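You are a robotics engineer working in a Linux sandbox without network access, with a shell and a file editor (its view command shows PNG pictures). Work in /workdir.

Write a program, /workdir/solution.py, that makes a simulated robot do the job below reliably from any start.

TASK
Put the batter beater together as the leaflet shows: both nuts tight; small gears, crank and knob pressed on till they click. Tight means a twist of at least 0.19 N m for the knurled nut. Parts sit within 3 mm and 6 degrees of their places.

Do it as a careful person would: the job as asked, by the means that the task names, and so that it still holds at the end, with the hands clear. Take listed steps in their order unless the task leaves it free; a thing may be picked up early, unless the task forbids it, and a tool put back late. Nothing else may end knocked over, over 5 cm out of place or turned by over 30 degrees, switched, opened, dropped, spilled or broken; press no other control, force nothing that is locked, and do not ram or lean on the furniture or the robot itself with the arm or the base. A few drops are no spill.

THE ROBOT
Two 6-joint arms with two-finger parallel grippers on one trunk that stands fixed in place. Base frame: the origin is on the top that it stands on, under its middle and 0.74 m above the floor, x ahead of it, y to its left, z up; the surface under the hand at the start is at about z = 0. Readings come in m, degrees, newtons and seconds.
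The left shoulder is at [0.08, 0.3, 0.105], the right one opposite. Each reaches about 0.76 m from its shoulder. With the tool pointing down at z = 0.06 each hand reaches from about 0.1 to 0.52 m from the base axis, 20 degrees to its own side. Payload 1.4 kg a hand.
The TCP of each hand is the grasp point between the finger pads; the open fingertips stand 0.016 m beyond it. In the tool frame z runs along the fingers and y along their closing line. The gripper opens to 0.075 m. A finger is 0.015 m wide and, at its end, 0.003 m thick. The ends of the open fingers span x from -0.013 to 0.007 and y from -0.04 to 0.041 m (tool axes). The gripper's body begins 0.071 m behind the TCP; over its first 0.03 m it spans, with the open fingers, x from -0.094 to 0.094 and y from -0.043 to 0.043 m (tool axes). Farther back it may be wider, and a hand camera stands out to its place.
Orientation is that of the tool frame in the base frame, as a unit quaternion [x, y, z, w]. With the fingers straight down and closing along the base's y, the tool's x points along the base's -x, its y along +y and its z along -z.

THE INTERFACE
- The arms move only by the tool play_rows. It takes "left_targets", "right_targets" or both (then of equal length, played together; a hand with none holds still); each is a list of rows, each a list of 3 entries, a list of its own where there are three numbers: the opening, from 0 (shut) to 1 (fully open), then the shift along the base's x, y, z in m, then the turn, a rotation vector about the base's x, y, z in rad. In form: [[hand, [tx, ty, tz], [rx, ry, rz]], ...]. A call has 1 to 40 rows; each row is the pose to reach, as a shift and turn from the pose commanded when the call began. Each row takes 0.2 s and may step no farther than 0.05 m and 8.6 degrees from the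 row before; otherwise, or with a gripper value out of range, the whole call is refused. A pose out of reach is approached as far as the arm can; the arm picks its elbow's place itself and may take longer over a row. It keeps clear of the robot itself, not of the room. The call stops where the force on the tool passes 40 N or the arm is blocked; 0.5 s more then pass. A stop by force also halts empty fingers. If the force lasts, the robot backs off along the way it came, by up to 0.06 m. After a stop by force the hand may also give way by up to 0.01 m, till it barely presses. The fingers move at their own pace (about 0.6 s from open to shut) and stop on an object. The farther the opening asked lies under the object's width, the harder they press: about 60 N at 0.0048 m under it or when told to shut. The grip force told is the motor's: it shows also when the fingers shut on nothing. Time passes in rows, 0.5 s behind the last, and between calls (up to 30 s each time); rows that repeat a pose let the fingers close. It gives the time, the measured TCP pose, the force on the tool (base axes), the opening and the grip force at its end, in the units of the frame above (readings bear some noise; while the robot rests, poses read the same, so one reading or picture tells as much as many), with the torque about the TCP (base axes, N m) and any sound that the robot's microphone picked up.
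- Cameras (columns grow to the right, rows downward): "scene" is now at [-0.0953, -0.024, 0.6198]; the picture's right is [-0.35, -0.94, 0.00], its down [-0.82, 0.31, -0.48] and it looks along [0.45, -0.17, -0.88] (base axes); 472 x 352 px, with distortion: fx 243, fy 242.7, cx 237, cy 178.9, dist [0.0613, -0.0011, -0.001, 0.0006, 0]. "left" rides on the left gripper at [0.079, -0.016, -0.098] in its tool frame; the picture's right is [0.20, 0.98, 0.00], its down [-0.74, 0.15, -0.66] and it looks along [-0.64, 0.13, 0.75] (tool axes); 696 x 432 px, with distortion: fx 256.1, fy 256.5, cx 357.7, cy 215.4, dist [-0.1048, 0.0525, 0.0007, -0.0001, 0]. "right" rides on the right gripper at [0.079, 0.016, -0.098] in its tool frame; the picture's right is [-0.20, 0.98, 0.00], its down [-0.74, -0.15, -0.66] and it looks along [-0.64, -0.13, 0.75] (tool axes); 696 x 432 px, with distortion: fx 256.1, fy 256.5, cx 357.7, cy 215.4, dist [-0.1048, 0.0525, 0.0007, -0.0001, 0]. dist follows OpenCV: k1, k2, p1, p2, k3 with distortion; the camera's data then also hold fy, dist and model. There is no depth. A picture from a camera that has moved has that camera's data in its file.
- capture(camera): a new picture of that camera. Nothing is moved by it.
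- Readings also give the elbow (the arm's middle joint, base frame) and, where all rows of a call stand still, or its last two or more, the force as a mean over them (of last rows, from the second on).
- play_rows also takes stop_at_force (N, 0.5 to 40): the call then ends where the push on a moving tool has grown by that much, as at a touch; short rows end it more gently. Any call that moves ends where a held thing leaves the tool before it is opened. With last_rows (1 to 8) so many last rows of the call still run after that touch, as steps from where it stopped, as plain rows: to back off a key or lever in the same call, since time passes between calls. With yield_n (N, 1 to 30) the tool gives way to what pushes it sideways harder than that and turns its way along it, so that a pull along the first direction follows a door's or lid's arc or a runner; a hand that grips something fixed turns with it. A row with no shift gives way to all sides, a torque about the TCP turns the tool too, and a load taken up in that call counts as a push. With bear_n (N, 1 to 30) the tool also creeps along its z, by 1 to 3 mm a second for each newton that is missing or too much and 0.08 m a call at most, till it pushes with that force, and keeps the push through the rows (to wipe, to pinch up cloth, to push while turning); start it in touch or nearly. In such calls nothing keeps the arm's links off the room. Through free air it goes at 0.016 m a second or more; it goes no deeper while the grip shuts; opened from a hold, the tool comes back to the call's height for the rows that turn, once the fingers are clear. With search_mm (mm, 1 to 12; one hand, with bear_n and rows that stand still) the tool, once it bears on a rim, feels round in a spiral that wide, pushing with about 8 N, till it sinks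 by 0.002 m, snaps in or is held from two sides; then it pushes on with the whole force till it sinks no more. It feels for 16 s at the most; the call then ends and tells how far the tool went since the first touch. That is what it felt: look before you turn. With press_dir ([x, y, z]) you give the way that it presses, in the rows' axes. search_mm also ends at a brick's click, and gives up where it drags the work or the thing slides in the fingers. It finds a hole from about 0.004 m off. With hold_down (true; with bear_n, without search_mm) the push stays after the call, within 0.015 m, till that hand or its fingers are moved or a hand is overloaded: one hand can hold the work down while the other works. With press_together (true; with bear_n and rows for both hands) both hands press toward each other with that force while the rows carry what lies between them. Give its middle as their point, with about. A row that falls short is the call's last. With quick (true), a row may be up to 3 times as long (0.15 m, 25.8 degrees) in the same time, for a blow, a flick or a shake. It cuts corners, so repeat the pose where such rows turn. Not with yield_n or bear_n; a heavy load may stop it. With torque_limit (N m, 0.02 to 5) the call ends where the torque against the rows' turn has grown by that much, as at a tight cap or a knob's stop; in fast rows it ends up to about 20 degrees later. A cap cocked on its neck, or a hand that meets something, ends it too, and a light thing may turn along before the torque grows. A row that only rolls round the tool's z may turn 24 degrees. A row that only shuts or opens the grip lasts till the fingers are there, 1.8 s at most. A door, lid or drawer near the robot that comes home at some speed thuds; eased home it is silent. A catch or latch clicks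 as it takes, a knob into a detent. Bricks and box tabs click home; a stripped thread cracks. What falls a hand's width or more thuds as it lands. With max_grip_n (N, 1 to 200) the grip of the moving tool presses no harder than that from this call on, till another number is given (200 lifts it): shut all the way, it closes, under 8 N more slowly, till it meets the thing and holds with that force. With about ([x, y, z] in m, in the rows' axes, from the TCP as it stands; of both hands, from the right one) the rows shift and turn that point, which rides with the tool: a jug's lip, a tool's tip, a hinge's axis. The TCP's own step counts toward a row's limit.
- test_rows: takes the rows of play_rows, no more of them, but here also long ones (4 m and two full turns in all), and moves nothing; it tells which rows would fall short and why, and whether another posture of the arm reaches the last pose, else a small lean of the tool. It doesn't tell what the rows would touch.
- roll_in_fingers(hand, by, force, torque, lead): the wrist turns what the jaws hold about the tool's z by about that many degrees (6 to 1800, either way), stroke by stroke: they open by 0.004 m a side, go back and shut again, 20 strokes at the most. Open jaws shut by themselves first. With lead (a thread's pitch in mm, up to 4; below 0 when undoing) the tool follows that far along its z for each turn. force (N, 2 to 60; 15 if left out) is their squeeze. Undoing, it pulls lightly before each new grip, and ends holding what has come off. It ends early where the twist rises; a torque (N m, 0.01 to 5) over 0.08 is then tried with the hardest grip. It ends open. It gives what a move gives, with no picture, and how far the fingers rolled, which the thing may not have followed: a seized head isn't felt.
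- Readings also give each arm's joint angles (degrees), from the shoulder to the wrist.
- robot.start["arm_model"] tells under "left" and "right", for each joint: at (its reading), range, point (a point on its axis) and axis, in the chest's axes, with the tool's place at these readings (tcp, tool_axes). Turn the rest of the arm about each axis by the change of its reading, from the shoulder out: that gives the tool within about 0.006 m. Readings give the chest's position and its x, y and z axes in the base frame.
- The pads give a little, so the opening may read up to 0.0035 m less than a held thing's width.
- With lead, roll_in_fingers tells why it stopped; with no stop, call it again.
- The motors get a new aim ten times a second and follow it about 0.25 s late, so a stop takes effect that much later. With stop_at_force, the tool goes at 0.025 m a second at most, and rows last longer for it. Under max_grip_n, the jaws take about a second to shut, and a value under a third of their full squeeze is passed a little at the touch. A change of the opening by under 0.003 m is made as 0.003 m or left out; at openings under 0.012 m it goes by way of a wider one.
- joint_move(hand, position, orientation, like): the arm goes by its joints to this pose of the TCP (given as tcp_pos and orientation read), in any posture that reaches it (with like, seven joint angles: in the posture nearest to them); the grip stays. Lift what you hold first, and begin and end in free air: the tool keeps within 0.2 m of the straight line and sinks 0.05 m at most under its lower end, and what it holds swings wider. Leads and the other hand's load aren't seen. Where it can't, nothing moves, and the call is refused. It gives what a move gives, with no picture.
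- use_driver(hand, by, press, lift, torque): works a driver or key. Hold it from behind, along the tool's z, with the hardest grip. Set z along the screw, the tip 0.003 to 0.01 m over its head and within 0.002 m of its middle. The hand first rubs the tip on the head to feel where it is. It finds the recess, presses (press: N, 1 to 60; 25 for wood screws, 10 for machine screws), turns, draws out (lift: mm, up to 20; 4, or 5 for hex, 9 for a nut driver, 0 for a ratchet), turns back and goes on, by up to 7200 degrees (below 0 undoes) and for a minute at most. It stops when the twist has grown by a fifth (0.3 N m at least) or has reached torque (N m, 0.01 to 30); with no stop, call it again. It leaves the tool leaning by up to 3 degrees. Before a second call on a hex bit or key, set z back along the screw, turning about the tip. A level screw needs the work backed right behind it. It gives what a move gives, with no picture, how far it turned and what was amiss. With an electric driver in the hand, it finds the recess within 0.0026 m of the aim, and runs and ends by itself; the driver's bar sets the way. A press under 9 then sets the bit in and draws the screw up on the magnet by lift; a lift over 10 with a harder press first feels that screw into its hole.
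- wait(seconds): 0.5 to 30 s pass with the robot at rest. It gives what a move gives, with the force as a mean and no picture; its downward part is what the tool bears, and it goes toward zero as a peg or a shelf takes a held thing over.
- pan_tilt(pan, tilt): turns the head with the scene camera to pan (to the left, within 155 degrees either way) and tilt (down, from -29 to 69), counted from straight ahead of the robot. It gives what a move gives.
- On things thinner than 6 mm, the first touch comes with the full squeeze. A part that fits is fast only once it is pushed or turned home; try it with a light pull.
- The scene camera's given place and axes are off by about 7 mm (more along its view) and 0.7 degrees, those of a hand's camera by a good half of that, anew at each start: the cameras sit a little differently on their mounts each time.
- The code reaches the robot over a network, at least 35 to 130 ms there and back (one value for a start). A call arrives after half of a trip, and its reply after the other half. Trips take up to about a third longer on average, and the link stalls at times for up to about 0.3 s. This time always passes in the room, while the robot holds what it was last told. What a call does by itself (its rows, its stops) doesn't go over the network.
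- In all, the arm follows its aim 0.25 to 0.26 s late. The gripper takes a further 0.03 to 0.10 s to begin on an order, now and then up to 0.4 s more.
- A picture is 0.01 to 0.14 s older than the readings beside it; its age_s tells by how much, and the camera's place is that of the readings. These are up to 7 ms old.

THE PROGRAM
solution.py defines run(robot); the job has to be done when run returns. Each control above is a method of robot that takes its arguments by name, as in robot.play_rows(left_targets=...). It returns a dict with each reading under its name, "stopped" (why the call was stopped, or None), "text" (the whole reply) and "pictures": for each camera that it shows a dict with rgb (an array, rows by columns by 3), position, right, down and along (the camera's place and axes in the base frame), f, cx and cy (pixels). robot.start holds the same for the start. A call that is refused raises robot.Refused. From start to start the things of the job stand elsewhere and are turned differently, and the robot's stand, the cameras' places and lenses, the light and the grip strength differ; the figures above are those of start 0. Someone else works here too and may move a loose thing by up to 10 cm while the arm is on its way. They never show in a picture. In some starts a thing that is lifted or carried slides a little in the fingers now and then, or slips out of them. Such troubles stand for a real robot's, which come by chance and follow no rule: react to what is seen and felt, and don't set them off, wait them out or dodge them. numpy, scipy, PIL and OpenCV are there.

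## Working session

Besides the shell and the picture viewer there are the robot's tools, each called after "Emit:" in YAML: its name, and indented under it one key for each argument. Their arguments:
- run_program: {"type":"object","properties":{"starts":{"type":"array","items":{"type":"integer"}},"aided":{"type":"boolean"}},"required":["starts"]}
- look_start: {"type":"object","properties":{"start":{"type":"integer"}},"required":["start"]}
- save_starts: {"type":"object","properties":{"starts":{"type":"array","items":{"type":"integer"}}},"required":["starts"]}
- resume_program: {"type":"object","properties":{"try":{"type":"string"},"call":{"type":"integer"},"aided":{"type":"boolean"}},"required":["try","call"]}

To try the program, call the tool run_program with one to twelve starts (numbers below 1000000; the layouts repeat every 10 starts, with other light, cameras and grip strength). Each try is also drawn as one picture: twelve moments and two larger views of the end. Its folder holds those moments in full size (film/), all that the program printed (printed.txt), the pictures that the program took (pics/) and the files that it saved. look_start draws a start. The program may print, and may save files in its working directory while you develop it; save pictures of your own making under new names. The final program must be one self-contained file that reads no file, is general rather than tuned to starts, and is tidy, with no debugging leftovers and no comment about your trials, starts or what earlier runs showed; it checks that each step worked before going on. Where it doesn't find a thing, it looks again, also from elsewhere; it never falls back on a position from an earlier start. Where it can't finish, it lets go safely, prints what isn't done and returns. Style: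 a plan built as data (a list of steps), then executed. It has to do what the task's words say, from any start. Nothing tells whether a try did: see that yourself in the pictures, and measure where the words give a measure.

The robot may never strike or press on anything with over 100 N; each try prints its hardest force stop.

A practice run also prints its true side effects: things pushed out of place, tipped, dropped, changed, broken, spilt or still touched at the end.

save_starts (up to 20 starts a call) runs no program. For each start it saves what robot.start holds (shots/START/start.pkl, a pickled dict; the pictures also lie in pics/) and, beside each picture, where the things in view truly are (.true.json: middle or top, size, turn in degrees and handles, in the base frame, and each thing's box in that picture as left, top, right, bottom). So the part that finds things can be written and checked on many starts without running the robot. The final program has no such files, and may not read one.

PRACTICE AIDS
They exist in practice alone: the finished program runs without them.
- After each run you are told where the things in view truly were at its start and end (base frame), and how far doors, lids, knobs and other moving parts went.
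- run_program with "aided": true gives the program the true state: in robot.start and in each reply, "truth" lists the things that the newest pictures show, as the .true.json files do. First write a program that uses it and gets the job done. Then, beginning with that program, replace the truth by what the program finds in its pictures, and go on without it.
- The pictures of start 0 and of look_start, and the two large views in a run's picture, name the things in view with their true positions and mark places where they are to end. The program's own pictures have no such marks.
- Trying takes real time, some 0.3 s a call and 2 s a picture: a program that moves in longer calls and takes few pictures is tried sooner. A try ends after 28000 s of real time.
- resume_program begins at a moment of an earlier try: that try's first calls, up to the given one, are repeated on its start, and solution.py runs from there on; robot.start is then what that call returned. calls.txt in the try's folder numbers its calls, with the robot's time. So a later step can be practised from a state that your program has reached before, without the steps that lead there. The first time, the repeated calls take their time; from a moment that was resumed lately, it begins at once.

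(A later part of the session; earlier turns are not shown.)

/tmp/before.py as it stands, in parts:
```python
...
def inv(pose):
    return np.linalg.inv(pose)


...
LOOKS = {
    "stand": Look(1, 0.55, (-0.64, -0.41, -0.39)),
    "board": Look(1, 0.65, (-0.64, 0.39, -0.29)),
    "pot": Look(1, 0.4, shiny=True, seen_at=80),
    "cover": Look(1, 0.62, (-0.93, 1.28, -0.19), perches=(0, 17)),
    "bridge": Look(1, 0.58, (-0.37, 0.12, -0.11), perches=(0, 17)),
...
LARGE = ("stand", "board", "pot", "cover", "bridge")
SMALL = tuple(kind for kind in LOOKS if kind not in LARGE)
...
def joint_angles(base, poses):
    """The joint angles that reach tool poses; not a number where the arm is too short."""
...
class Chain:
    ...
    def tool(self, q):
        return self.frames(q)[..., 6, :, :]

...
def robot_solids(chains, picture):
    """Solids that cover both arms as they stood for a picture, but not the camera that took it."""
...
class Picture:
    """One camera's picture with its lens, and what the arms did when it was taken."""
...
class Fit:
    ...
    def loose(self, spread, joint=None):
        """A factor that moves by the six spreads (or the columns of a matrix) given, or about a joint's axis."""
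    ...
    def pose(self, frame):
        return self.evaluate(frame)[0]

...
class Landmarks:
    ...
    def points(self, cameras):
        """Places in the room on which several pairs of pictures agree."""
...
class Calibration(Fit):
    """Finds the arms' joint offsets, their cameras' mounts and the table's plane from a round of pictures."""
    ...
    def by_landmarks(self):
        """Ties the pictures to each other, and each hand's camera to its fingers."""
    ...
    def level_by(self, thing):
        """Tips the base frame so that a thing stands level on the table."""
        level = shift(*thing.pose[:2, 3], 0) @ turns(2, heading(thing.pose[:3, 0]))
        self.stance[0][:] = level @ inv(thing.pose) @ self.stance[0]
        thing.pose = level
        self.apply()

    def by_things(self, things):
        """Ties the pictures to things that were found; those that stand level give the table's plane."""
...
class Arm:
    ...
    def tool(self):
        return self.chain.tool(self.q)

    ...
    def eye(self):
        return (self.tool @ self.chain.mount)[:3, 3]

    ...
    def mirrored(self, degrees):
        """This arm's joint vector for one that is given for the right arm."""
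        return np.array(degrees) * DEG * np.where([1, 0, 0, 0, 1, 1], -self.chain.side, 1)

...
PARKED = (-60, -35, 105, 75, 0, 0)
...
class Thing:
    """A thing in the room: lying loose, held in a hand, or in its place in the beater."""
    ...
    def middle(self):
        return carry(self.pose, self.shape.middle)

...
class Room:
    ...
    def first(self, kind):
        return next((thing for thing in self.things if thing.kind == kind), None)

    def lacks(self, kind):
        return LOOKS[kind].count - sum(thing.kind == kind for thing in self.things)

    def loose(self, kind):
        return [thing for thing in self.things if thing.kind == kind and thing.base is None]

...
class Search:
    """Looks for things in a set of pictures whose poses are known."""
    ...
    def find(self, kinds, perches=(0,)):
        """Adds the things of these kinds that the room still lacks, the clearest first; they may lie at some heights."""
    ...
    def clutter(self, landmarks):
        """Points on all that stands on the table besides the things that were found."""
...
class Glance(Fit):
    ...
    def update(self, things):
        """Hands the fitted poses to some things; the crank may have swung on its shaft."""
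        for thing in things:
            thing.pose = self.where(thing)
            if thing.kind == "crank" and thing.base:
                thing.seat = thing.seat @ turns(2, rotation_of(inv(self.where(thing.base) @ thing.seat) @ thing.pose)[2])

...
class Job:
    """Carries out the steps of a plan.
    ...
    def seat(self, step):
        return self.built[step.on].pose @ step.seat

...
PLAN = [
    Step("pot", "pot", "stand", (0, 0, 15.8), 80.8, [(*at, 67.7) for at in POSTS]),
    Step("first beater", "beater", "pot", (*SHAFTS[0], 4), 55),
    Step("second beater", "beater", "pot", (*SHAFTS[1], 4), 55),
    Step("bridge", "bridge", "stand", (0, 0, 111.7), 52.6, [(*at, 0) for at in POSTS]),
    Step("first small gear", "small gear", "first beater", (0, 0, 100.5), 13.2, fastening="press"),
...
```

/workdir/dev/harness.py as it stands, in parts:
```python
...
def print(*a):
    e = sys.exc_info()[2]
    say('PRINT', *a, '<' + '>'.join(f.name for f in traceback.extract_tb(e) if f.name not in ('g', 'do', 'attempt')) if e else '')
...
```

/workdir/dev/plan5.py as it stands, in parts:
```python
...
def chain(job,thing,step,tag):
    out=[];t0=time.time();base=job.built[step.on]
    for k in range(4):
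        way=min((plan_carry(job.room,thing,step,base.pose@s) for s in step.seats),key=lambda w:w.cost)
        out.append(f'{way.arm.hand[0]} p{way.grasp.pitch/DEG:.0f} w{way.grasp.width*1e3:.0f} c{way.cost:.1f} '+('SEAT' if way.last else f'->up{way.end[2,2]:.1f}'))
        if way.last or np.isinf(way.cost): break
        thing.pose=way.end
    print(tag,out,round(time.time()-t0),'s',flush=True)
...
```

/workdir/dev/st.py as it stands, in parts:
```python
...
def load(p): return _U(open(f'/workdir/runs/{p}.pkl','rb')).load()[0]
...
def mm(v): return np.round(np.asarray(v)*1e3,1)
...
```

```bash
cd /workdir; cat src/g_room.py; cat dev/w48.py; cat dev/py
```

```text
# ---------------------------------------------------------------- the room, and keeping clear of it

MAST = [(max(0.02 - 0.37 * z, -0.11), 0, z, 0.048 if z < 0.08 else 0.04) for z in np.arange(0.03, 0.7, 0.035)]
FEET = [(0.066, side * y, 0.04, 0.038) for side in (1, -1) for y in (0.22, 0.26, 0.3, 0.34, 0.38)]
BODY = np.array(MAST + FEET)
PARKED = (-60, -35, 105, 75, 0, 0)
HANDS_APART = 0.015
PASSING = 0.025
FARTHEST = 0.645
LEVELS = np.array([0, 7.9, 17]) * MM


class Thing:
    """A thing in the room: lying loose, held in a hand, or in its place in the beater."""

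    def __init__(self, kind, pose):
        self.kind, self.shape, self.pose = kind, SHAPES[kind], pose
        self.grip = self.base = self.seat = None

    @property
    def middle(self):
        return carry(self.pose, self.shape.middle)

    @property
    def cloud(self):
        return carry(self.pose, self.shape.cloud)

    def squared(self):
        """The pose that stands squarely on the table, the board or the plates' rest, if the thing about does."""
        up = Z * np.sign(self.pose[2, 2])
        pose = shift(self.middle) @ turn(np.cross(self.pose[:3, 2], up)) @ shift(-self.middle) @ self.pose
        pose[:3, :3] = Rotation.align_vectors([up, pose[:3, 0]], [Z, X], [np.inf, 1])[0].as_matrix()
        lowest = min(carry(pose, self.shape.cloud)[:, 2].min(), pose[2, 3])
        pose[2, 3] += min(LEVELS - lowest, key=abs)
        change = (carry(pose, self.shape.cloud) - self.cloud)[:, 2]
        return pose if np.ptp(change) < 4.5 * MM and abs(change.mean()) < 3.6 * MM else None

    def loosely(self, fit, spread):
        """The thing's frame for a fit: free to slide, and also to tip unless it stands squarely."""
        pose, swing = self.squared(), spread / self.shape.radius
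        spreads = [spread] * 3 + [swing] * 3 if pose is None else [spread, spread, 0.2 * MM, 0, 0, swing]
        return [shift(self.middle), fit.loose(spreads), shift(-self.middle) @ (self.pose if pose is None else pose)]

    def overlaps(self, other):
        """Whether two things that were found would fill the same place."""
        if other.grip is not None or "board" in (self.kind, other.kind):
            return False
        smaller, larger = sorted((self, other), key=lambda thing: thing.shape.radius)
        return np.mean(cKDTree(larger.cloud).query(smaller.cloud)[0] < 4 * MM) > 0.3


class Room:
    """What is known to stand on the table. While things are looked for, all room up to some height counts as taken."""

    def __init__(self, rig):
        self.rig, self.things, self.clutter = rig, [], np.zeros((0, 3))
        self.unseen, self.far_side, self.rng = 0.175, 0.57, np.random.default_rng(0)
        self.missed = []

    def first(self, kind):
        return next((thing for thing in self.things if thing.kind == kind), None)

    def lacks(self, kind):
        return LOOKS[kind].count - sum(thing.kind == kind for thing in self.things)

    def loose(self, kind):
        return [thing for thing in self.things if thing.kind == kind and thing.base is None]

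    def credit(self, thing):
        """Below 1 where a thing of this kind was looked for in vain before, or where no hand could take it."""
        vain = sum(other.kind == thing.kind and np.linalg.norm(other.middle - thing.middle) < 0.02 for other in self.missed)
        return 0.75 ** (vain + (thing.middle[0] > FARTHEST))

    def floor(self, points):
        """Height of the table or the parts board under some points."""
        heights = np.zeros(points.shape[:-1])
        board = self.first("board")
        if board:
            inside = np.abs(carry(inv(board.pose), points)[..., :2]) < board.shape.cloud[:, :2].max(axis=0)
            heights[inside.all(axis=-1)] = LEVELS[1]
        return heights

    def resting(self, shape, pose):
        """The pose raised or lowered till the shape touches the floor."""
        points = carry(pose, shape.cloud)
        return shift(0, 0, (self.floor(points) - points[:, 2]).max()) @ pose

    def space(self, arm, without=(), parked=False):
        """The free space for an arm without some things, with the other arm where it is or parked."""
        clouds = [thing.cloud for thing in self.things if thing.grip is None and thing not in without]
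        other = self.rig.other(arm)
        return Space(self, arm, np.vstack(clouds + [self.clutter, [(9, 9, 9)]]), other.mirrored(PARKED) if parked else other.q)


def room_between(ours, theirs):
    """For each posture: the least distance from the spheres round an arm to some others, each as middles and radii."""
    distances = cdist(ours[0].reshape(-1, 3), theirs[0]) - theirs[1]
    return (distances.min(axis=1).reshape(len(ours[0]), -1) - ours[1]).min(axis=1)


class Space:
    """Tells how far an arm stays from everything else, and finds it a way.

    The robot refuses to come near itself by its own reckoning of where its arms are, so that counts beside the truth.
    """

    def __init__(self, room, arm, cloud, other):
        self.room, self.arm, self.tree, self.extra = room, arm, cKDTree(cloud), 5 * MM
        self.other = {True: np.zeros((0, 4)), False: BODY}
        self.keep_from(other)

    def keep_from(self, q):
        """Takes up the room that the other arm needs at a joint vector."""
        other = self.room.rig.other(self.arm)
        for truly, frames in ((True, other.chain.frames(q)), (False, other.chain.read_frames(q))):
            middles, radii, links = arm_spheres(frames, other.gap, other.carried, True)
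            self.other[truly] = np.vstack([self.other[truly], np.c_[middles, radii + truly * (links == 6) * HANDS_APART]])

    def margins(self, q, gap, load=None):
        """For each joint vector, the room left above the floor and the room left to all else.

        A load is given as points in the tool's frame.
        """
        if not len(q):
            return np.zeros((2, 0))
        frames, wide = self.arm.chain.frames(q), []
        for truly, others in self.other.items():
            middles, radii, links = arm_spheres(frames if truly else self.arm.chain.read_frames(q), gap, load, True)
            far = links > (0 if truly else 1)
            wide.append(room_between((middles[:, far], radii[far]), (others[:, :3], others[:, 3])))
        hand, trunk = links == 6, links < 2
        folded = np.linalg.norm(middles[:, hand, None] - middles[:, None, trunk], axis=-1) - radii[hand, None] - radii[trunk]
        wide = np.min([*wide, folded.min(axis=(1, 2))], axis=0) - self.extra
        middles, radii, links = arm_spheres(frames, gap, load)
        nearest = np.minimum(self.tree.query(middles[:, links > 0], distance_upper_bound=0.075)[0],
                             self.room.far_side - middles[:, links > 0, 0]) - radii[links > 0]
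        low = middles[:, links > 1, 2] - np.maximum(self.room.floor(middles[:, links > 1]), self.room.unseen) - radii[links > 1]
        return np.minimum([low.min(axis=1), np.minimum(wide, nearest.min(axis=1))], 0.035)

    def clearance(self, q, load=None):
        """Room left round the arm for each joint vector; negative also where it is out of reach."""
        result, reached = np.full(len(q), -1.0), slack(q) > 0
        result[reached] = self.margins(q[reached], self.arm.gap, load).min(axis=0)
        return result

    def way(self, goal):
        """Joint vectors that lead from where the arm is to a goal, passing things at a safe distance."""
        arm, rng = self.arm, self.room.rng
        load, ends = arm.carried, np.array([arm.q, goal])
        tips, snug = arm.chain.tool(ends)[:, :3, 3], self.clearance(ends, load=load) - 3 * MM

        def spare(q):
            away = cdist(arm.chain.tool(q)[:, :3, 3], tips)
            return self.clearance(q, load=load) - np.minimum((snug + 0.15 * away).min(axis=1), PASSING)

        def passable(start, end):
            count = 3 + int(np.abs(end - start) @ REACHES / 0.015)
            line = np.linspace(start, end, count)[1:-1]
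            return all((spare(line[first::4]) >= 0).all() for first in range(min(4, len(line))))

        if passable(*ends):
            return [goal]
        raised = [q + np.array([0, -back, 0, -tip, 0, 0]) * DEG for q in ends for back in (6, 14, 25, 40) for tip in (0, 25)]
        around = np.array(raised)[rng.integers(len(raised), size=150)]
        blend = rng.random((150, 6)) * (rng.random((150, 6)) < 0.5)
        around += blend * (around[::-1] - around) + rng.standard_normal((150, 6)) * np.array([12, 12, 15, 15, 15, 20]) * DEG
        nodes = np.vstack([raised, around])
        nodes = np.vstack([ends, nodes[spare(nodes) > 3 * MM][:70]])
        costs = cdist(nodes * (REACHES + 0.1), nodes * (REACHES + 0.1)) + 0.03
        costs[0, 1], proven = np.inf, set()
        for _ in range(400):
            lengths, before = dijkstra(costs, indices=0, return_predecessors=True)
            if np.isinf(lengths[1]):
                break
            route = [1]
            while route[0]:
                route.insert(0, before[route[0]])
            for leg in set(zip(route, route[1:])) - proven:
                if not passable(*nodes[list(leg)]):
                    costs[leg] = np.inf
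                    break
                proven.add(leg)
            else:
                return list(nodes[route[1:]])
        return None
# rebuild the state of the clean run 032_start48 from its pictures
from st import *
import json, cv2, os, copy
D='/workdir/runs/032_start48/pics/'
FILES={int(os.path.basename(f).split('_')[0]):f for f in glob.glob(D+'*.png') if '/000_' not in f}
class FakeRobot:
    start=pickle.load(open('/workdir/shots/8/start.pkl','rb'))
def data(f):
    d=json.load(open(f[:-4]+'.json'));d['rgb']=np.ascontiguousarray(cv2.imread(f)[...,::-1]);return d
def pic(job,n,gap=0.075):
    f=FILES[n];cam=f.split('_')[-1][:-4];p=Picture(cam,data(f))
    for arm in job.arms:
        arm.gap=gap; arm.motors=arm.aim=arm.mirrored(PARKED)
        if arm.hand==cam:
            arm.motors=arm.aim=joint_angles(arm.chain.read_base,p.pose@inv(arm.chain.read_mount));p.pose=arm.tool@arm.chain.mount
    p.joints={a.hand:a.q for a in job.arms};p.gaps={a.hand:a.gap for a in job.arms};p.blockers=robot_solids(job.rig.chains,p)
    return p
if __name__=='__main__':
    job=Job(FakeRobot);room=job.room
    P=[pic(job,n) for n in sorted(FILES) if n<=74];room.unseen,room.far_side=0,.72
    C=Calibration(job.rig.chains,P);C.by_landmarks();Search(room,P).find(['stand']);C.level_by(room.first('stand'))
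    for kinds in (LARGE,SMALL,SMALL):
        if any(map(room.lacks,kinds)):
            Search(room,P).find(kinds);C.by_things(room.things)
    L=C.landmarks.points([p.pose for p in P]);room.clutter=Search(room,P).clutter(L)
    for t in room.things: print(t.kind,mm(t.middle))
    pickle.dump(({h:c.__dict__ for h,c in job.rig.chains.items()},[(t.kind,t.pose) for t in room.things],room.clutter,L,[p.pose for p in P]),open('/tmp/w48.pkl','wb'))
def state():
    job=Job(FakeRobot);room=job.room;ch,things,room.clutter,L,poses=pickle.load(open('/tmp/w48.pkl','rb'));room.unseen,room.far_side=0,.72
    for h,c in ch.items(): job.rig.chains[h].__dict__.update(c)
    room.things=[Thing(k,p) for k,p in things];job.built['stand']=room.first('stand')
    for step in PLAN[:11]:
        c=room.loose(step.kind)
        t=min(c,key=lambda t:t.middle[0]) if c else Thing(step.kind,np.eye(4))
        if not c: room.things.append(t)
        t.base,t.seat=job.built[step.on],step.seat;t.pose=job.seat(step);job.built[step.name]=t
    room.things=[t for t in room.things if t.base or t.kind!='nut']
    for arm in job.arms: arm.motors=arm.aim=arm.mirrored(PARKED)
    return job
#!/bin/bash
cd /workdir; PYTHONPATH=/workdir/dev:$PYTHONPATH OMP_NUM_THREADS=1 OPENBLAS_NUM_THREADS=1 exec python3 "$@"
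```

```bash
cd /workdir; cat src/f_robot.py; ls runs/033_start57/pics | grep png | tr '\n' ' '; cat runs/033_start57/pics/0*_left.json | tail -30 | head -0; f=$(ls runs/033_start57/pics/*left.json | tail -1); cat $f
```

```text
# ---------------------------------------------------------------- driving the robot

WIDEST = 0.075
HOVER = 9 * MM
SHOULDER = np.eye(6)[1]
SHAKING = np.outer(np.linspace(1, 0, 15) * (-1) ** np.arange(15), [0.8, -1.6, 1.4, -1.6, 1.5, 1.2]) * DEG
RUBBING = SHAKING * [1.5, 0.7, 0.8, 1.15, 1.15, 1.15]
WIGGLING = np.outer([1, -1, 0.7, -0.7, 0.35, 0], [0.8, 0, 0, 2.2, 2.2, 1.5]) * DEG


class Stopped(Trouble):
    """A move ended early on a force or a torque."""


class Arm:
    """One arm: where its motors are, where they were told to go, and what it holds."""

    def __init__(self, rig, hand):
        self.rig, self.hand, self.chain = rig, hand, Chain(hand)
        self.load = self.grasp = None
        self.opening, self.bias = 1.0, np.zeros(6)
        self.read(rig.robot.start)
        self.aim = self.motors
        self.lens = Picture(hand, rig.robot.start["pictures"][hand])
        self.camera_drift = carry(self.lens.pose, inv(self.chain.read_mount)[:3, 3]) - rig.robot.start[hand + "_tcp_pos"]

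    def read(self, reply):
        self.motors = self.chain.motors(reply[self.hand + "_joint angles"], reply[self.hand + "_tcp_pos"])
        self.gap, self.twist = reply[self.hand + "_finger_gap"], reply[self.hand + "_moment"][2]
        self.force = np.linalg.norm(reply[self.hand + "_contact_force"])

    @property
    def q(self):
        """The motors' angles less what the gears give under their push."""
        lag = self.aim - self.motors
        return self.motors - BACKLASH * np.tanh(lag / (0.2 * DEG)) - SAG * STIFFNESS * lag

    @property
    def tool(self):
        return self.chain.tool(self.q)

    @property
    def eye(self):
        return (self.tool @ self.chain.mount)[:3, 3]

    @property
    def carried(self):
        """Points on what the hand holds, in the tool's frame."""
        return self.load and carry(self.load.grip, self.load.shape.sparse)

    def holds(self):
        """Whether the fingers' gap still suits what they have taken."""
        return max(0.5 * self.grasp.width, 0.75 * self.grasp.width - 1.5 * MM) < self.gap < self.grasp.width + 2.5 * MM

    def mirrored(self, degrees):
        """This arm's joint vector for one that is given for the right arm."""
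        return np.array(degrees) * DEG * np.where([1, 0, 0, 0, 1, 1], -self.chain.side, 1)

    def strain(self, q, point, force):
        """How far the motors must be aimed beyond q to exert a force at a point of the tool's frame."""
        frames = self.chain.frames(q)
        return force @ jacobian(frames, carry(frames[6], point))[:3] / STIFFNESS

    def droop(self, q):
        """How far the joints hang behind their aim from the load, apart from friction."""
        if not self.load:
            return self.bias
        return self.bias + self.strain(q, carry(self.load.grip, self.load.shape.middle), PARTS[self.load.kind].weight * Z)

    def rows_through(self, path, pace=1):
        """Joint vectors along a path, close enough together to be rows."""
        aims = [self.aim]
        for end in path:
            start = aims[-1]
            poses = self.chain.read_pose(np.linspace(start, end, 9))
            steps = np.linalg.norm(np.diff(poses[:, :3, 3], axis=0), axis=1) / 0.047
            swings = np.linalg.norm(rotation_of(inv(poses[:-1]) @ poses[1:]), axis=1) / (8.2 * DEG)
            count = 8 * max(steps.max(), swings.max(), np.abs(end - start).max() / (80 * DEG)) / pace
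            aims += list(np.linspace(start, end, 2 + int(count))[1:])
        return aims[1:]

    def targets(self, aims):
        """The robot's rows for some joint vectors, as the argument that names this hand."""
        start, rows, swing = self.chain.read_pose(self.aim), [], np.zeros(3)
        for pose in self.chain.read_pose(np.array(aims)):
            short = rotation_of(pose @ inv(start))
            swing = min(short, short - 2 * np.pi * unit(short), key=lambda vector: np.linalg.norm(vector - swing))
            rows.append([self.opening, (pose[:3, 3] - start[:3, 3]).tolist(), swing.tolist()])
        return {self.hand + "_targets": rows}

    def follows(self, path):
        """Whether the robot, which keeps its arms well apart, would go along a path."""
        aims = self.rows_through(path)
        return "short" not in self.rig.call("test_rows", **self.targets(aims[::-1 - len(aims) // 40][::-1]))["text"]

    def play(self, path, **options):
        """Aims the motors at one joint vector after another."""
        aims = self.rows_through(path, 2 if options.get("quick") else 1)
        while aims:
            swings = rotation_of(self.chain.read_pose(np.array(aims[:40])) @ inv(self.chain.read_pose(self.aim)))
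            count = np.argmax(np.r_[np.linalg.norm(swings, axis=1) > 160 * DEG, True])
            some, aims = aims[:count], aims[count:]
            reply = self.rig.call("play_rows", **self.targets(some), **options)
            if reply["stopped"]:
                self.aim = self.motors
                raise Stopped(f"the {self.hand} arm was stopped: {reply['stopped']}")
            if "out of reach" in reply["text"]:
                self.aim = self.motors + self.droop(self.motors) + FRICTION * np.sign(some[-1] - self.motors)
                raise Trouble(f"the {self.hand} arm fell short")
            self.aim = some[-1]

    def move(self, path, **options):
        """Takes the joints through a path, leading each by its friction."""
        aims, last = [], self.q
        lead = np.clip(self.aim - last - self.droop(last), -FRICTION, FRICTION)
        for q in path:
            sense = np.sign(q - last) * (np.abs(q - last) > 0.02 * DEG)
            lead, last = np.where(sense == 0, lead, sense * FRICTION), q
            aims.append(q + lead + self.droop(q))
        self.play(aims, **options)

    def line(self, pose, stride=0.012, pivot=(0, 0, 0)):
        """Moves the tool straight to a pose, by about a stride in each row."""
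        start = self.tool
        step, swing = pose[:3, 3] - start[:3, 3], rotation_of(inv(start) @ pose)
        count = 1 + int((np.linalg.norm(step) + 0.1 * np.linalg.norm(swing)) / stride)
        path = self.chain.reach(np.array([shift(share * step) @ start @ turn(share * swing)
                                          for share in np.arange(1, count + 1) / count]), pivot)
        if (slack(path) < 0).any():
            raise Trouble(f"the {self.hand} arm cannot go straight to where it is needed")
        self.move(path)

    def lowered(self, q, point, height):
        """The joint vector in which the shoulder alone has brought a point of the tool's frame to a height."""
        for _ in range(2):
            frames = self.chain.frames(q)
            here = carry(frames[6], point)
            q = q + SHOULDER * (height - here[2]) / jacobian(frames, here)[2, 1]
        return q

    def miss(self, pose, points):
        """How far beside their places in a pose some points of the tool's frame would come down."""
        places = carry(pose, points)
        q = self.lowered(self.q, points.mean(axis=0), places[:, 2].mean())
        return np.linalg.norm((carry(self.chain.tool(q), points) - places) * [1, 1, 0.3], axis=1).max()

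    def poise(self, pose, points, tolerance):
        """Hovers so that the shoulder alone can bring the tool down to a pose.

        A fading shake frees the joints of their friction, so that they stay put while the shoulder moves.
        """
        middle = points.mean(axis=0)
        q = self.lowered(self.chain.reach(pose, middle), middle, carry(pose, middle)[2] + HOVER)
        if slack(q) < 0:
            raise Trouble(f"the {self.hand} arm cannot reach where it is needed")
        for gain in (0.6, 0.4, 0.3):
            self.play(q + self.droop(q) + SHAKING)
            self.bias = self.bias + gain * np.clip(q - self.q, -1 * DEG, 1 * DEG)
            if self.miss(pose, points) < tolerance:
                break

    def dip(self, point, height, tries=1):
        """Lowers a point of the tool's frame to a height by the shoulder alone; tells how far above that it stays."""
        q = self.lowered(self.q, point, height)
        aim = self.aim + SHOULDER * (q + FRICTION + self.droop(q) - self.aim)
        for _ in range(tries):
            self.play([aim + share * (self.aim - aim) for share in (0.6, 0.35, 0.17, 0.06, 0)])
            left = carry(self.tool, point)[2] - height
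            if left < 1.2 * MM:
                break
            aim = self.aim + 0.8 * min(3 * MM / left, 1) * (self.lowered(self.q, point, height) - self.q)
        return left

    def rub(self, pose, pivot, twist=0.0):
        """Shakes the tool about a pose beyond what it bears on, twisting to and fro round an upright through a point."""
        place = carry(pose, pivot)
        swings = turns(2, twist * np.sin(np.linspace(0, 2 * np.pi, len(RUBBING))))
        q = self.chain.reach(shift(place) @ swings @ shift(-place) @ pose, pivot)
        if (slack(q) < -1.5 * DEG).any():
            raise Trouble(f"the {self.hand} arm has no room to feel for a fit")
        self.play(q + self.droop(q[-1]) + RUBBING)

    def push(self, point, force):
        """Bears with a force on what holds a point of the tool's frame."""
        self.play(np.linspace(self.aim, self.q + self.droop(self.q) + self.strain(self.q, point, force), 5)[1:])

    def set_gap(self, gap, **options):
        self.opening = float(np.clip(gap / WIDEST, 0, 1))
        self.play([self.aim] * 2, **options)


class Rig:
    """The robot with its two arms and its cameras; clicked is set when its microphone hears a part click."""

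    def __init__(self, robot):
        self.robot, self.clicked = robot, False
        self.arms = {hand: Arm(self, hand) for hand in HANDS}
        self.chains = {hand: arm.chain for hand, arm in self.arms.items()}

    def call(self, control, **arguments):
        try:
            reply = getattr(self.robot, control)(**arguments)
        except self.robot.Refused as refusal:
            raise Trouble(f"the robot refused {control}: {refusal}") from refusal
        self.clicked |= "snap" in reply["text"] or "click" in reply["text"]
        for arm in self.arms.values():
            if arm.hand + "_tcp_pos" in reply:
                arm.read(reply)
        return reply

    def other(self, arm):
        return next(other for other in self.arms.values() if other is not arm)

    def capture(self, camera):
        picture = Picture(camera, self.call("capture", camera=camera)["pictures"][camera])
        if camera in HANDS:
            arm = self.arms[camera]
            arm.motors = joint_angles(arm.chain.read_base, shift(-arm.camera_drift) @ picture.pose @ inv(arm.chain.read_mount))
            picture.pose = arm.tool @ arm.chain.mount
        picture.joints = {hand: arm.q for hand, arm in self.arms.items()}
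        picture.gaps = {hand: arm.gap for hand, arm in self.arms.items()}
        picture.blockers = robot_solids(self.chains, picture)
        return picture
000_left.png 000_right.png 000_scene.png 011_left.png 013_left.png 016_left.png 018_left.png 021_left.png 023_left.png 026_left.png 028_left.png 030_left.png 033_left.png 035_left.png 042_right.png 044_right.png 046_right.png 049_right.png 051_right.png 054_right.png 056_right.png 059_right.png 061_right.png 063_right.png 066_right.png 070_scene.png 072_scene.png 074_scene.png 078_left.png 082_left.png 085_left.png 088_left.png 092_left.png 095_left.png 101_right.png 105_right.png 108_right.png 111_right.png 115_right.png 118_right.png 125_left.png 132_left.png 145_left.png 152_left.png 165_left.png 172_left.png 185_left.png 192_left.png 205_left.png 212_left.png 225_left.png 231_left.png 244_left.png 250_left.png 263_left.png 269_left.png {"position": [0.1236, 0.4507, 0.1432], "right": [0.4534, 0.8673, -0.2056], "down": [0.2491, 0.0982, 0.9635], "along": [0.8558, -0.4881, -0.1714], "f": 256.1, "cx": 357.7, "cy": 215.4, "fy": 256.5, "dist": [-0.1048, 0.0525, 0.0007, -0.0001, 0], "model": "radial", "age_s": 0.031}
```

```bash
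cd /workdir; cat dev/st.py | head -30; cat > dev/wr.py <<'E'
# rebuild the state of a clean run from its pictures:  RUN=033_start57
from st import *
import json, cv2, os, copy
RUN=os.environ['RUN'];D=f'/workdir/runs/{RUN}/pics/';PK=f'/tmp/wr_{RUN}.pkl'
FILES={int(os.path.basename(f).split('_')[0]):f for f in glob.glob(D+'*.png') if '/000_' not in f}
class FakeRobot:
    start=pickle.load(open('/workdir/shots/%s/start.pkl'%RUN[-1],'rb'))
def data(f):
    d=json.load(open(f[:-4]+'.json'));d['rgb']=np.ascontiguousarray(cv2.imread(f)[...,::-1]);return d
def pic(job,n,gap=0.075):
    f=FILES[n];cam=f.split('_')[-1][:-4];p=Picture(cam,data(f))
    for arm in job.arms:
        arm.gap=gap; arm.motors=arm.aim=arm.mirrored(PARKED)
        if arm.hand==cam:
            arm.motors=arm.aim=joint_angles(arm.chain.read_base,p.pose@inv(arm.chain.read_mount));p.pose=arm.tool@arm.chain.mount
    p.joints={a.hand:a.q for a in job.arms};p.gaps={a.hand:a.gap for a in job.arms};p.blockers=robot_solids(job.rig.chains,p)
    return p
if __name__=='__main__':
    job=Job(FakeRobot);room=job.room
    last=sorted(n for n in FILES if 'scene' in FILES[n])[2]
    P=[pic(job,n) for n in sorted(FILES) if n<=last];room.unseen,room.far_side=0,.72
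    C=Calibration(job.rig.chains,P);C.by_landmarks();Search(room,P).find(['stand']);C.level_by(room.first('stand'))
    for kinds in (LARGE,SMALL,SMALL):
        if any(map(room.lacks,kinds)):
            Search(room,P).find(kinds);C.by_things(room.things)
    L=C.landmarks.points([p.pose for p in P]);room.clutter=Search(room,P).clutter(L)
    for t in room.things: print(t.kind,mm(t.middle))
    print('lacks',[k for k in LOOKS if room.lacks(k)])
    pickle.dump(({h:c.__dict__ for h,c in job.rig.chains.items()},[(t.kind,t.pose) for t in room.things],room.clutter,L,[p.pose for p in P]),open(PK,'wb'))
def state(done=0):
    job=Job(FakeRobot);room=job.room;ch,things,room.clutter,L,poses=pickle.load(open(PK,'rb'));room.unseen,room.far_side=0,.72
    for h,c in ch.items(): job.rig.chains[h].__dict__.update(c)
    room.things=[Thing(k,p) for k,p in things];job.built['stand']=room.first('stand')
    for step in PLAN[:done]:
        c=room.loose(step.kind)
        t=min(c,key=lambda t:t.middle[0]) if c else Thing(step.kind,np.eye(4))
        if not c: room.things.append(t)
        t.base,t.seat=job.built[step.on],step.seat;t.pose=job.seat(step);job.built[step.name]=t
    for arm in job.arms: arm.motors=arm.aim=arm.mirrored(PARKED)
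    return job
E
(RUN=033_start57 dev/py dev/wr.py > /tmp/o57.txt 2>&1 &) ; (RUN=033_start58 dev/py dev/wr.py > /tmp/o58.txt 2>&1 &); cat runs/033_start58/calls.txt | awk '{printf "%s:%s:%s ", $1,$2,substr($4,1,4)}' | cut -c1-4200; echo; ls runs/033_start58/pics | grep png | tr '\n' ' '
```

```text
# load a saved state offline: from st import *; job=load('018_start0/s0185')
import sys,glob,pickle,numpy as np,time
G={'__name__':'<run_path>'}
src=''.join(open(f).read() for f in sorted(glob.glob('/workdir/src/*.py')))
exec(compile(src,'src','exec'),G); globals().update({k:v for k,v in G.items() if k!='__name__'})
np.set_printoptions(precision=2, suppress=True, linewidth=200)
class _U(pickle.Unpickler):
    def persistent_load(self, p):
        return None if p[0]=='robot' else SHAPES[p[1]] if p[0]=='shape' else G[p[1]] if p[0]=='class' else next(s for s in PLAN if s.name==p[1])
def load(p): return _U(open(f'/workdir/runs/{p}.pkl','rb')).load()[0]
def rec(r): return pickle.load(open(f'/workdir/runs/{r}/rec.pkl','rb'))
def mm(v): return np.round(np.asarray(v)*1e3,1)
def dev6(P): return f'{mm(P[:3,3])} {np.round(rotation_of(P)/DEG,1)}'
def nearest(job,arm,q=None):
    mid,rad,links=arm_spheres(arm.chain.frames(arm.q if q is None else q),arm.gap); out=[]
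    for t in job.room.things:
        if t.grip is None:
            d,i=cKDTree(t.cloud).query(mid); k=np.argmin(d-rad); out.append((mm(d[k]-rad[k]),t.kind,links[k],mm(carry(inv(arm.tool),mid[k])),mm(carry(inv(t.pose),t.cloud[i[k]]))))
    return sorted(out,key=lambda o:o[0])[:3]
1:1.4:play 2:2.9:play 3:3.1:test 4:5.3:play 5:5.5:test 6:7.8:play 7:12.5:play 8:14.3:play 9:14.5:capt 10:16.7:play 11:16.9:capt 12:19.0:play 13:19.1:capt 14:23.0:play 15:23.1:capt 16:27.4:play 17:27.5:capt 18:30.4:play 19:30.6:capt 20:34.1:play 21:34.2:capt 22:36.3:play 23:36.4:capt 24:38.5:play 25:38.6:capt 26:40.3:play 27:40.5:capt 28:43.9:play 29:44.1:capt 30:44.3:test 31:46.2:play 32:51.0:play 33:52.8:play 34:53.0:capt 35:55.2:play 36:55.4:capt 37:57.5:play 38:57.6:capt 39:61.7:play 40:61.8:capt 41:66.1:play 42:66.2:capt 43:68.9:play 44:69.1:capt 45:72.4:play 46:72.5:capt 47:74.6:play 48:74.7:capt 49:76.9:play 50:77.0:capt 51:78.7:play 52:78.8:capt 53:82.3:play 54:82.4:capt 55:82.6:test 56:84.5:play 57:86.2:pan_ 58:86.3:capt 59:88.2:pan_ 60:88.3:capt 61:89.7:pan_ 62:89.9:capt 63:121.3:play 64:121.6:test 65:123.8:play 66:124.0:capt 67:125.4:play 68:129.0:play 69:130.7:play 70:132.0:play 71:133.4:play 72:133.6:capt 73:135.4:test 74:139.6:play 75:140.5:test 76:145.2:play 77:145.3:capt 78:145.5:capt 79:149.6:play 80:153.2:play 81:156.9:play 82:157.0:capt 83:157.2:capt 84:159.2:play 85:160.9:play 86:162.5:play 87:164.2:play 88:165.6:play 89:169.3:play 90:172.9:play 91:176.6:play 92:180.2:play 93:183.9:play 94:187.6:play 95:189.0:play 96:190.3:play 97:191.7:play 98:191.8:capt 99:192.0:capt 100:200.8:test 101:205.4:play 102:206.5:play 103:206.9:test 104:209.9:play 105:210.1:capt 106:211.6:play 107:215.2:play 108:218.9:play 109:220.6:play 110:222.2:play 111:223.4:play 112:224.9:play 113:225.0:capt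 114:225.9:test 115:228.2:play 116:229.6:play 117:230.8:play 118:232.3:play 119:232.5:test 120:235.1:play 121:235.8:test 122:240.5:play 123:242.3:play 124:242.4:capt 125:243.2:test 126:247.8:play 127:249.4:play 128:249.6:capt 129:250.1:test 130:254.5:play 131:254.6:capt 132:255.0:test 133:256.8:play 134:256.9:capt 135:257.2:test 136:261.8:play 137:261.9:capt 138:262.7:test 139:268.2:play 140:270.2:play 141:270.4:capt 142:272.2:test 143:277.1:play 144:278.9:play 145:279.0:capt 146:280.8:test 147:283.0:play 148:283.1:capt 149:284.7:test 150:289.3:play 151:289.4:capt 152:289.8:test 153:294.2:play 154:294.8:test 155:298.2:play 156:298.3:capt 157:299.1:test 158:303.2:play 159:303.3:capt 160:303.7:test 161:305.4:play 162:305.5:capt 163:305.9:test 164:307.7:play 165:307.9:capt 166:308.2:test 167:310.6:play 168:310.8:capt 169:311.1:test 170:314.3:play 171:314.4:capt 172:315.9:test 173:320.0:play 174:320.1:capt 175:321.5:test 176:324.5:play 177:324.6:capt 178:326.3:test 179:329.4:play 180:329.5:capt 181:330.1:test 182:336.1:play 183:367.4:play 184:367.7:test 185:371.9:play 186:372.0:capt 187:373.6:play 188:377.2:play 189:380.9:play 190:382.6:play 191:384.2:play 192:385.4:play 193:386.9:play 194:387.0:capt 195:388.5:test 196:391.6:play 197:394.1:test 198:399.7:play 199:399.8:capt 200:400.0:capt 201:404.3:play 202:408.0:play 203:411.6:play 204:411.8:capt 205:411.9:capt 206:416.2:play 207:416.3:capt 208:416.5:capt 209:418.8:play 210:420.6:play 211:422.4:play 212:423.6:play 213:427.3:play 214:428.7:play 215:430.0:play 216:431.4:play 217:431.5:capt 218:431.7:capt 219:434.7:test 220:438.1:play 221:439.6:play 222:440.1:test 223:444.5:play 224:444.6:capt 225:445.2:test 226:446.2:play 227:446.4:capt 228:448.4:play 229:452.0:play 230:455.7:play 231:459.3:play 232:460.9:play 233:462.6:play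 234:464.2:play 235:465.7:play 236:483.7:play 237:483.9:test 238:486.0:play 239:486.1:capt 240:486.6:test 241:487.4:play 242:487.5:capt 243:488.9:play 244:490.9:play 245:510.6:play 246:510.8:test 247:512.4:play 248:512.6:capt 249:513.2:test 250:514.1:play 251:514.2:capt 252:514.8:test 253:515.9:play 254:516.0:capt 255:517.8:play 256:521.5:play 257:525.1:play 258:528.8:play 259:530.4:play 260:532.0:play 261:533.7:play 262:535.3:play 263:553.4:test 264:556.8:play 265:557.3:test 266:562.0:play 267:562.8:play 268:562.9:capt 269:563.5:test 270:568.2:play 271:569.2:play 272:569.4:capt 273:569.9:test 274:574.5:play 275:574.6:capt 276:575.1:test 277:577.5:play 278:577.7:capt 279:578.0:test 280:579.9:play 281:580.0:capt 282:580.4:test 283:583.9:play 284:584.1:capt 285:584.6:test 286:589.3:play 287:590.5:play 288:591.1:test 289:594.5:play 290:594.6:capt 291:595.4:test 292:598.0:p

000_left.png 000_right.png 000_scene.png 011_left.png 013_left.png 016_left.png 018_left.png 021_left.png 023_left.png 026_left.png 028_left.png 030_left.png 033_left.png 035_left.png 042_right.png 044_right.png 046_right.png 049_right.png 051_right.png 054_right.png 056_right.png 059_right.png 061_right.png 063_right.png 066_right.png 070_scene.png 072_scene.png 074_scene.png 079_left.png 086_left.png 092_left.png 093_right.png 098_left.png 099_right.png 118_left.png 119_right.png 126_left.png 136_left.png 148_left.png 153_left.png 156_left.png 159_left.png 162_left.png 167_left.png 172_left.png 175_left.png 178_left.png 184_right.png 187_right.png 190_right.png 193_right.png 197_right.png 200_right.png 203_right.png 206_right.png 210_right.png 217_left.png 226_left.png 231_left.png 232_right.png 237_left.png 238_right.png 240_left.png 241_right.png 251_left.png 252_right.png 258_right.png 261_right.png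 275_right.png 278_right.png 285_right.png 288_right.png 291_right.png 306_left.png 310_left.png 313_left.png 316_left.png 319_left.png 323_left.png 329_right.png 332_right.png 335_right.png 338_right.png 341_right.png 344_right.png 348_right.png 352_right.png 361_left.png 364_left.png 367_left.png 370_left.png 373_left.png 376_left.png 381_right.png 384_right.png 387_right.png 391_right.png 394_right.png 397_right.png 401_right.png 405_right.png 408_right.png 415_left.png 420_left.png 423_left.png 426_left.png 429_left.png 432_left.png 435_left.png 438_left.png 441_left.png 445_left.png 451_right.png 454_right.png 457_right.png 461_right.png 464_right.png 467_right.png 470_right.png 476_left.png 479_left.png 482_left.png 486_left.png 489_left.png 492_left.png 495_left.png 498_left.png 501_left.png 507_right.png 511_right.png 514_right.png 517_right.png 520_right.png 524_right.png 527_right.png 530_right.png 534_right.png 542_left.png 545_left.png 557_left.png 573_left.png 576_left.png 579_left.png 582_left.png 585_left.png 588_left.png 592_left.png 595_left.png 598_left.png 603_right.png 606_right.png 610_right.png 613_right.png 616_right.png 619_right.png 622_right.png 626_right.png 630_right.png 636_left.png 640_left.png 643_left.png 646_left.png 650_left.png 653_left.png 656_left.png 660_left.png 664_left.png 669_right.png 673_right.png 676_right.png 679_right.png 682_right.png 685_right.png 688_right.png 691_right.png 694_right.png 699_left.png 703_left.png 706_left.png 709_left.png 712_left.png 715_left.png 718_left.png 721_left.png 724_left.png 729_right.png 732_right.png 735_right.png 738_right.png 741_right.png 744_right.png 748_right.png 751_right.png 754_right.png 
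```

```bash
cd /workdir; cat > /tmp/mont.py <<'E'
import sys,cv2,numpy as np,glob
run=sys.argv[1];out=sys.argv[2];ns=sys.argv[3:]
ims=[]
for n in ns:
    f=glob.glob(f'/workdir/runs/{run}/pics/{int(n):03d}_*.png')[0];im=cv2.resize(cv2.imread(f),(560,348));cv2.putText(im,f.split('/')[-1],(5,20),0,0.6,(0,255,255),2);ims.append(im)
while len(ims)%3: ims.append(np.zeros_like(ims[0]))
cv2.imwrite(out,np.vstack([np.hstack(ims[i:i+3]) for i in range(0,len(ims),3)]))
E
python3 /tmp/mont.py 033_start57 v/m57.png 125 132 145 152 185 192 212 250 269
```

```text
(no output)
```

View /workdir/v/m57.png

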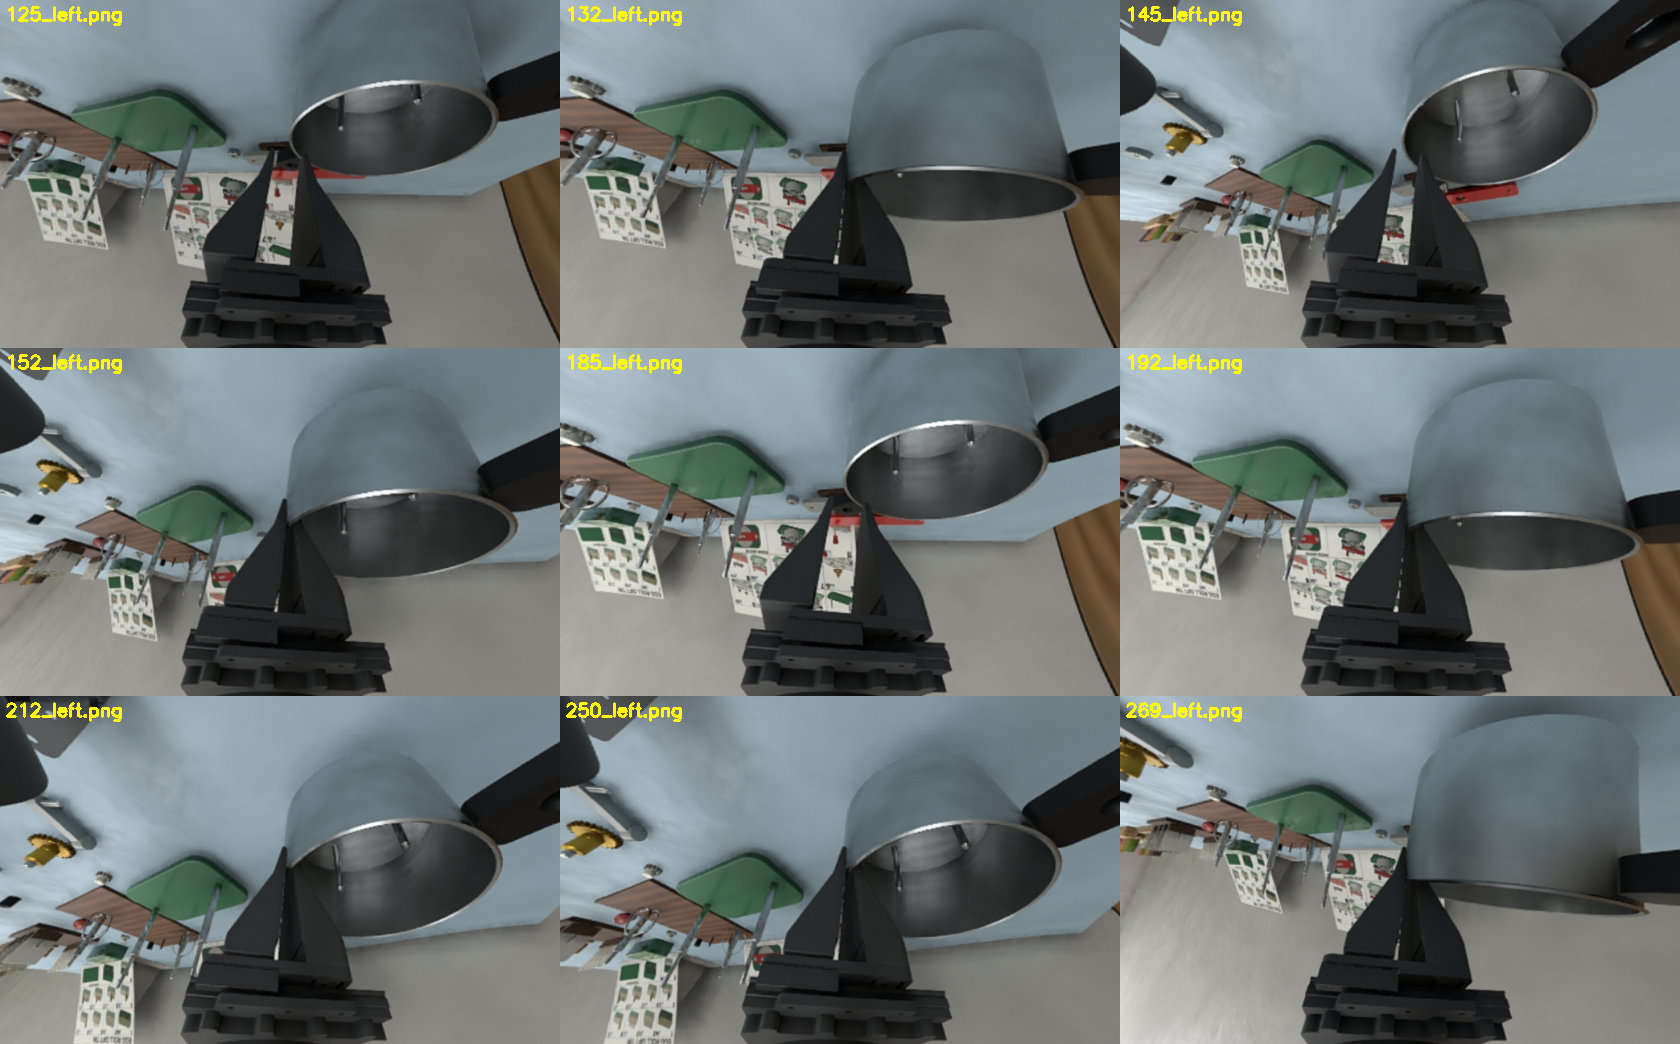

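```bash
cd /workdir; python3 /tmp/mont.py 033_start58 v/m58.png 126 136 217 226 251 252 258 261 275 278 285 291 542 545 557; cat /tmp/o57.txt /tmp/o58.txt
```

```text
(no output)
```

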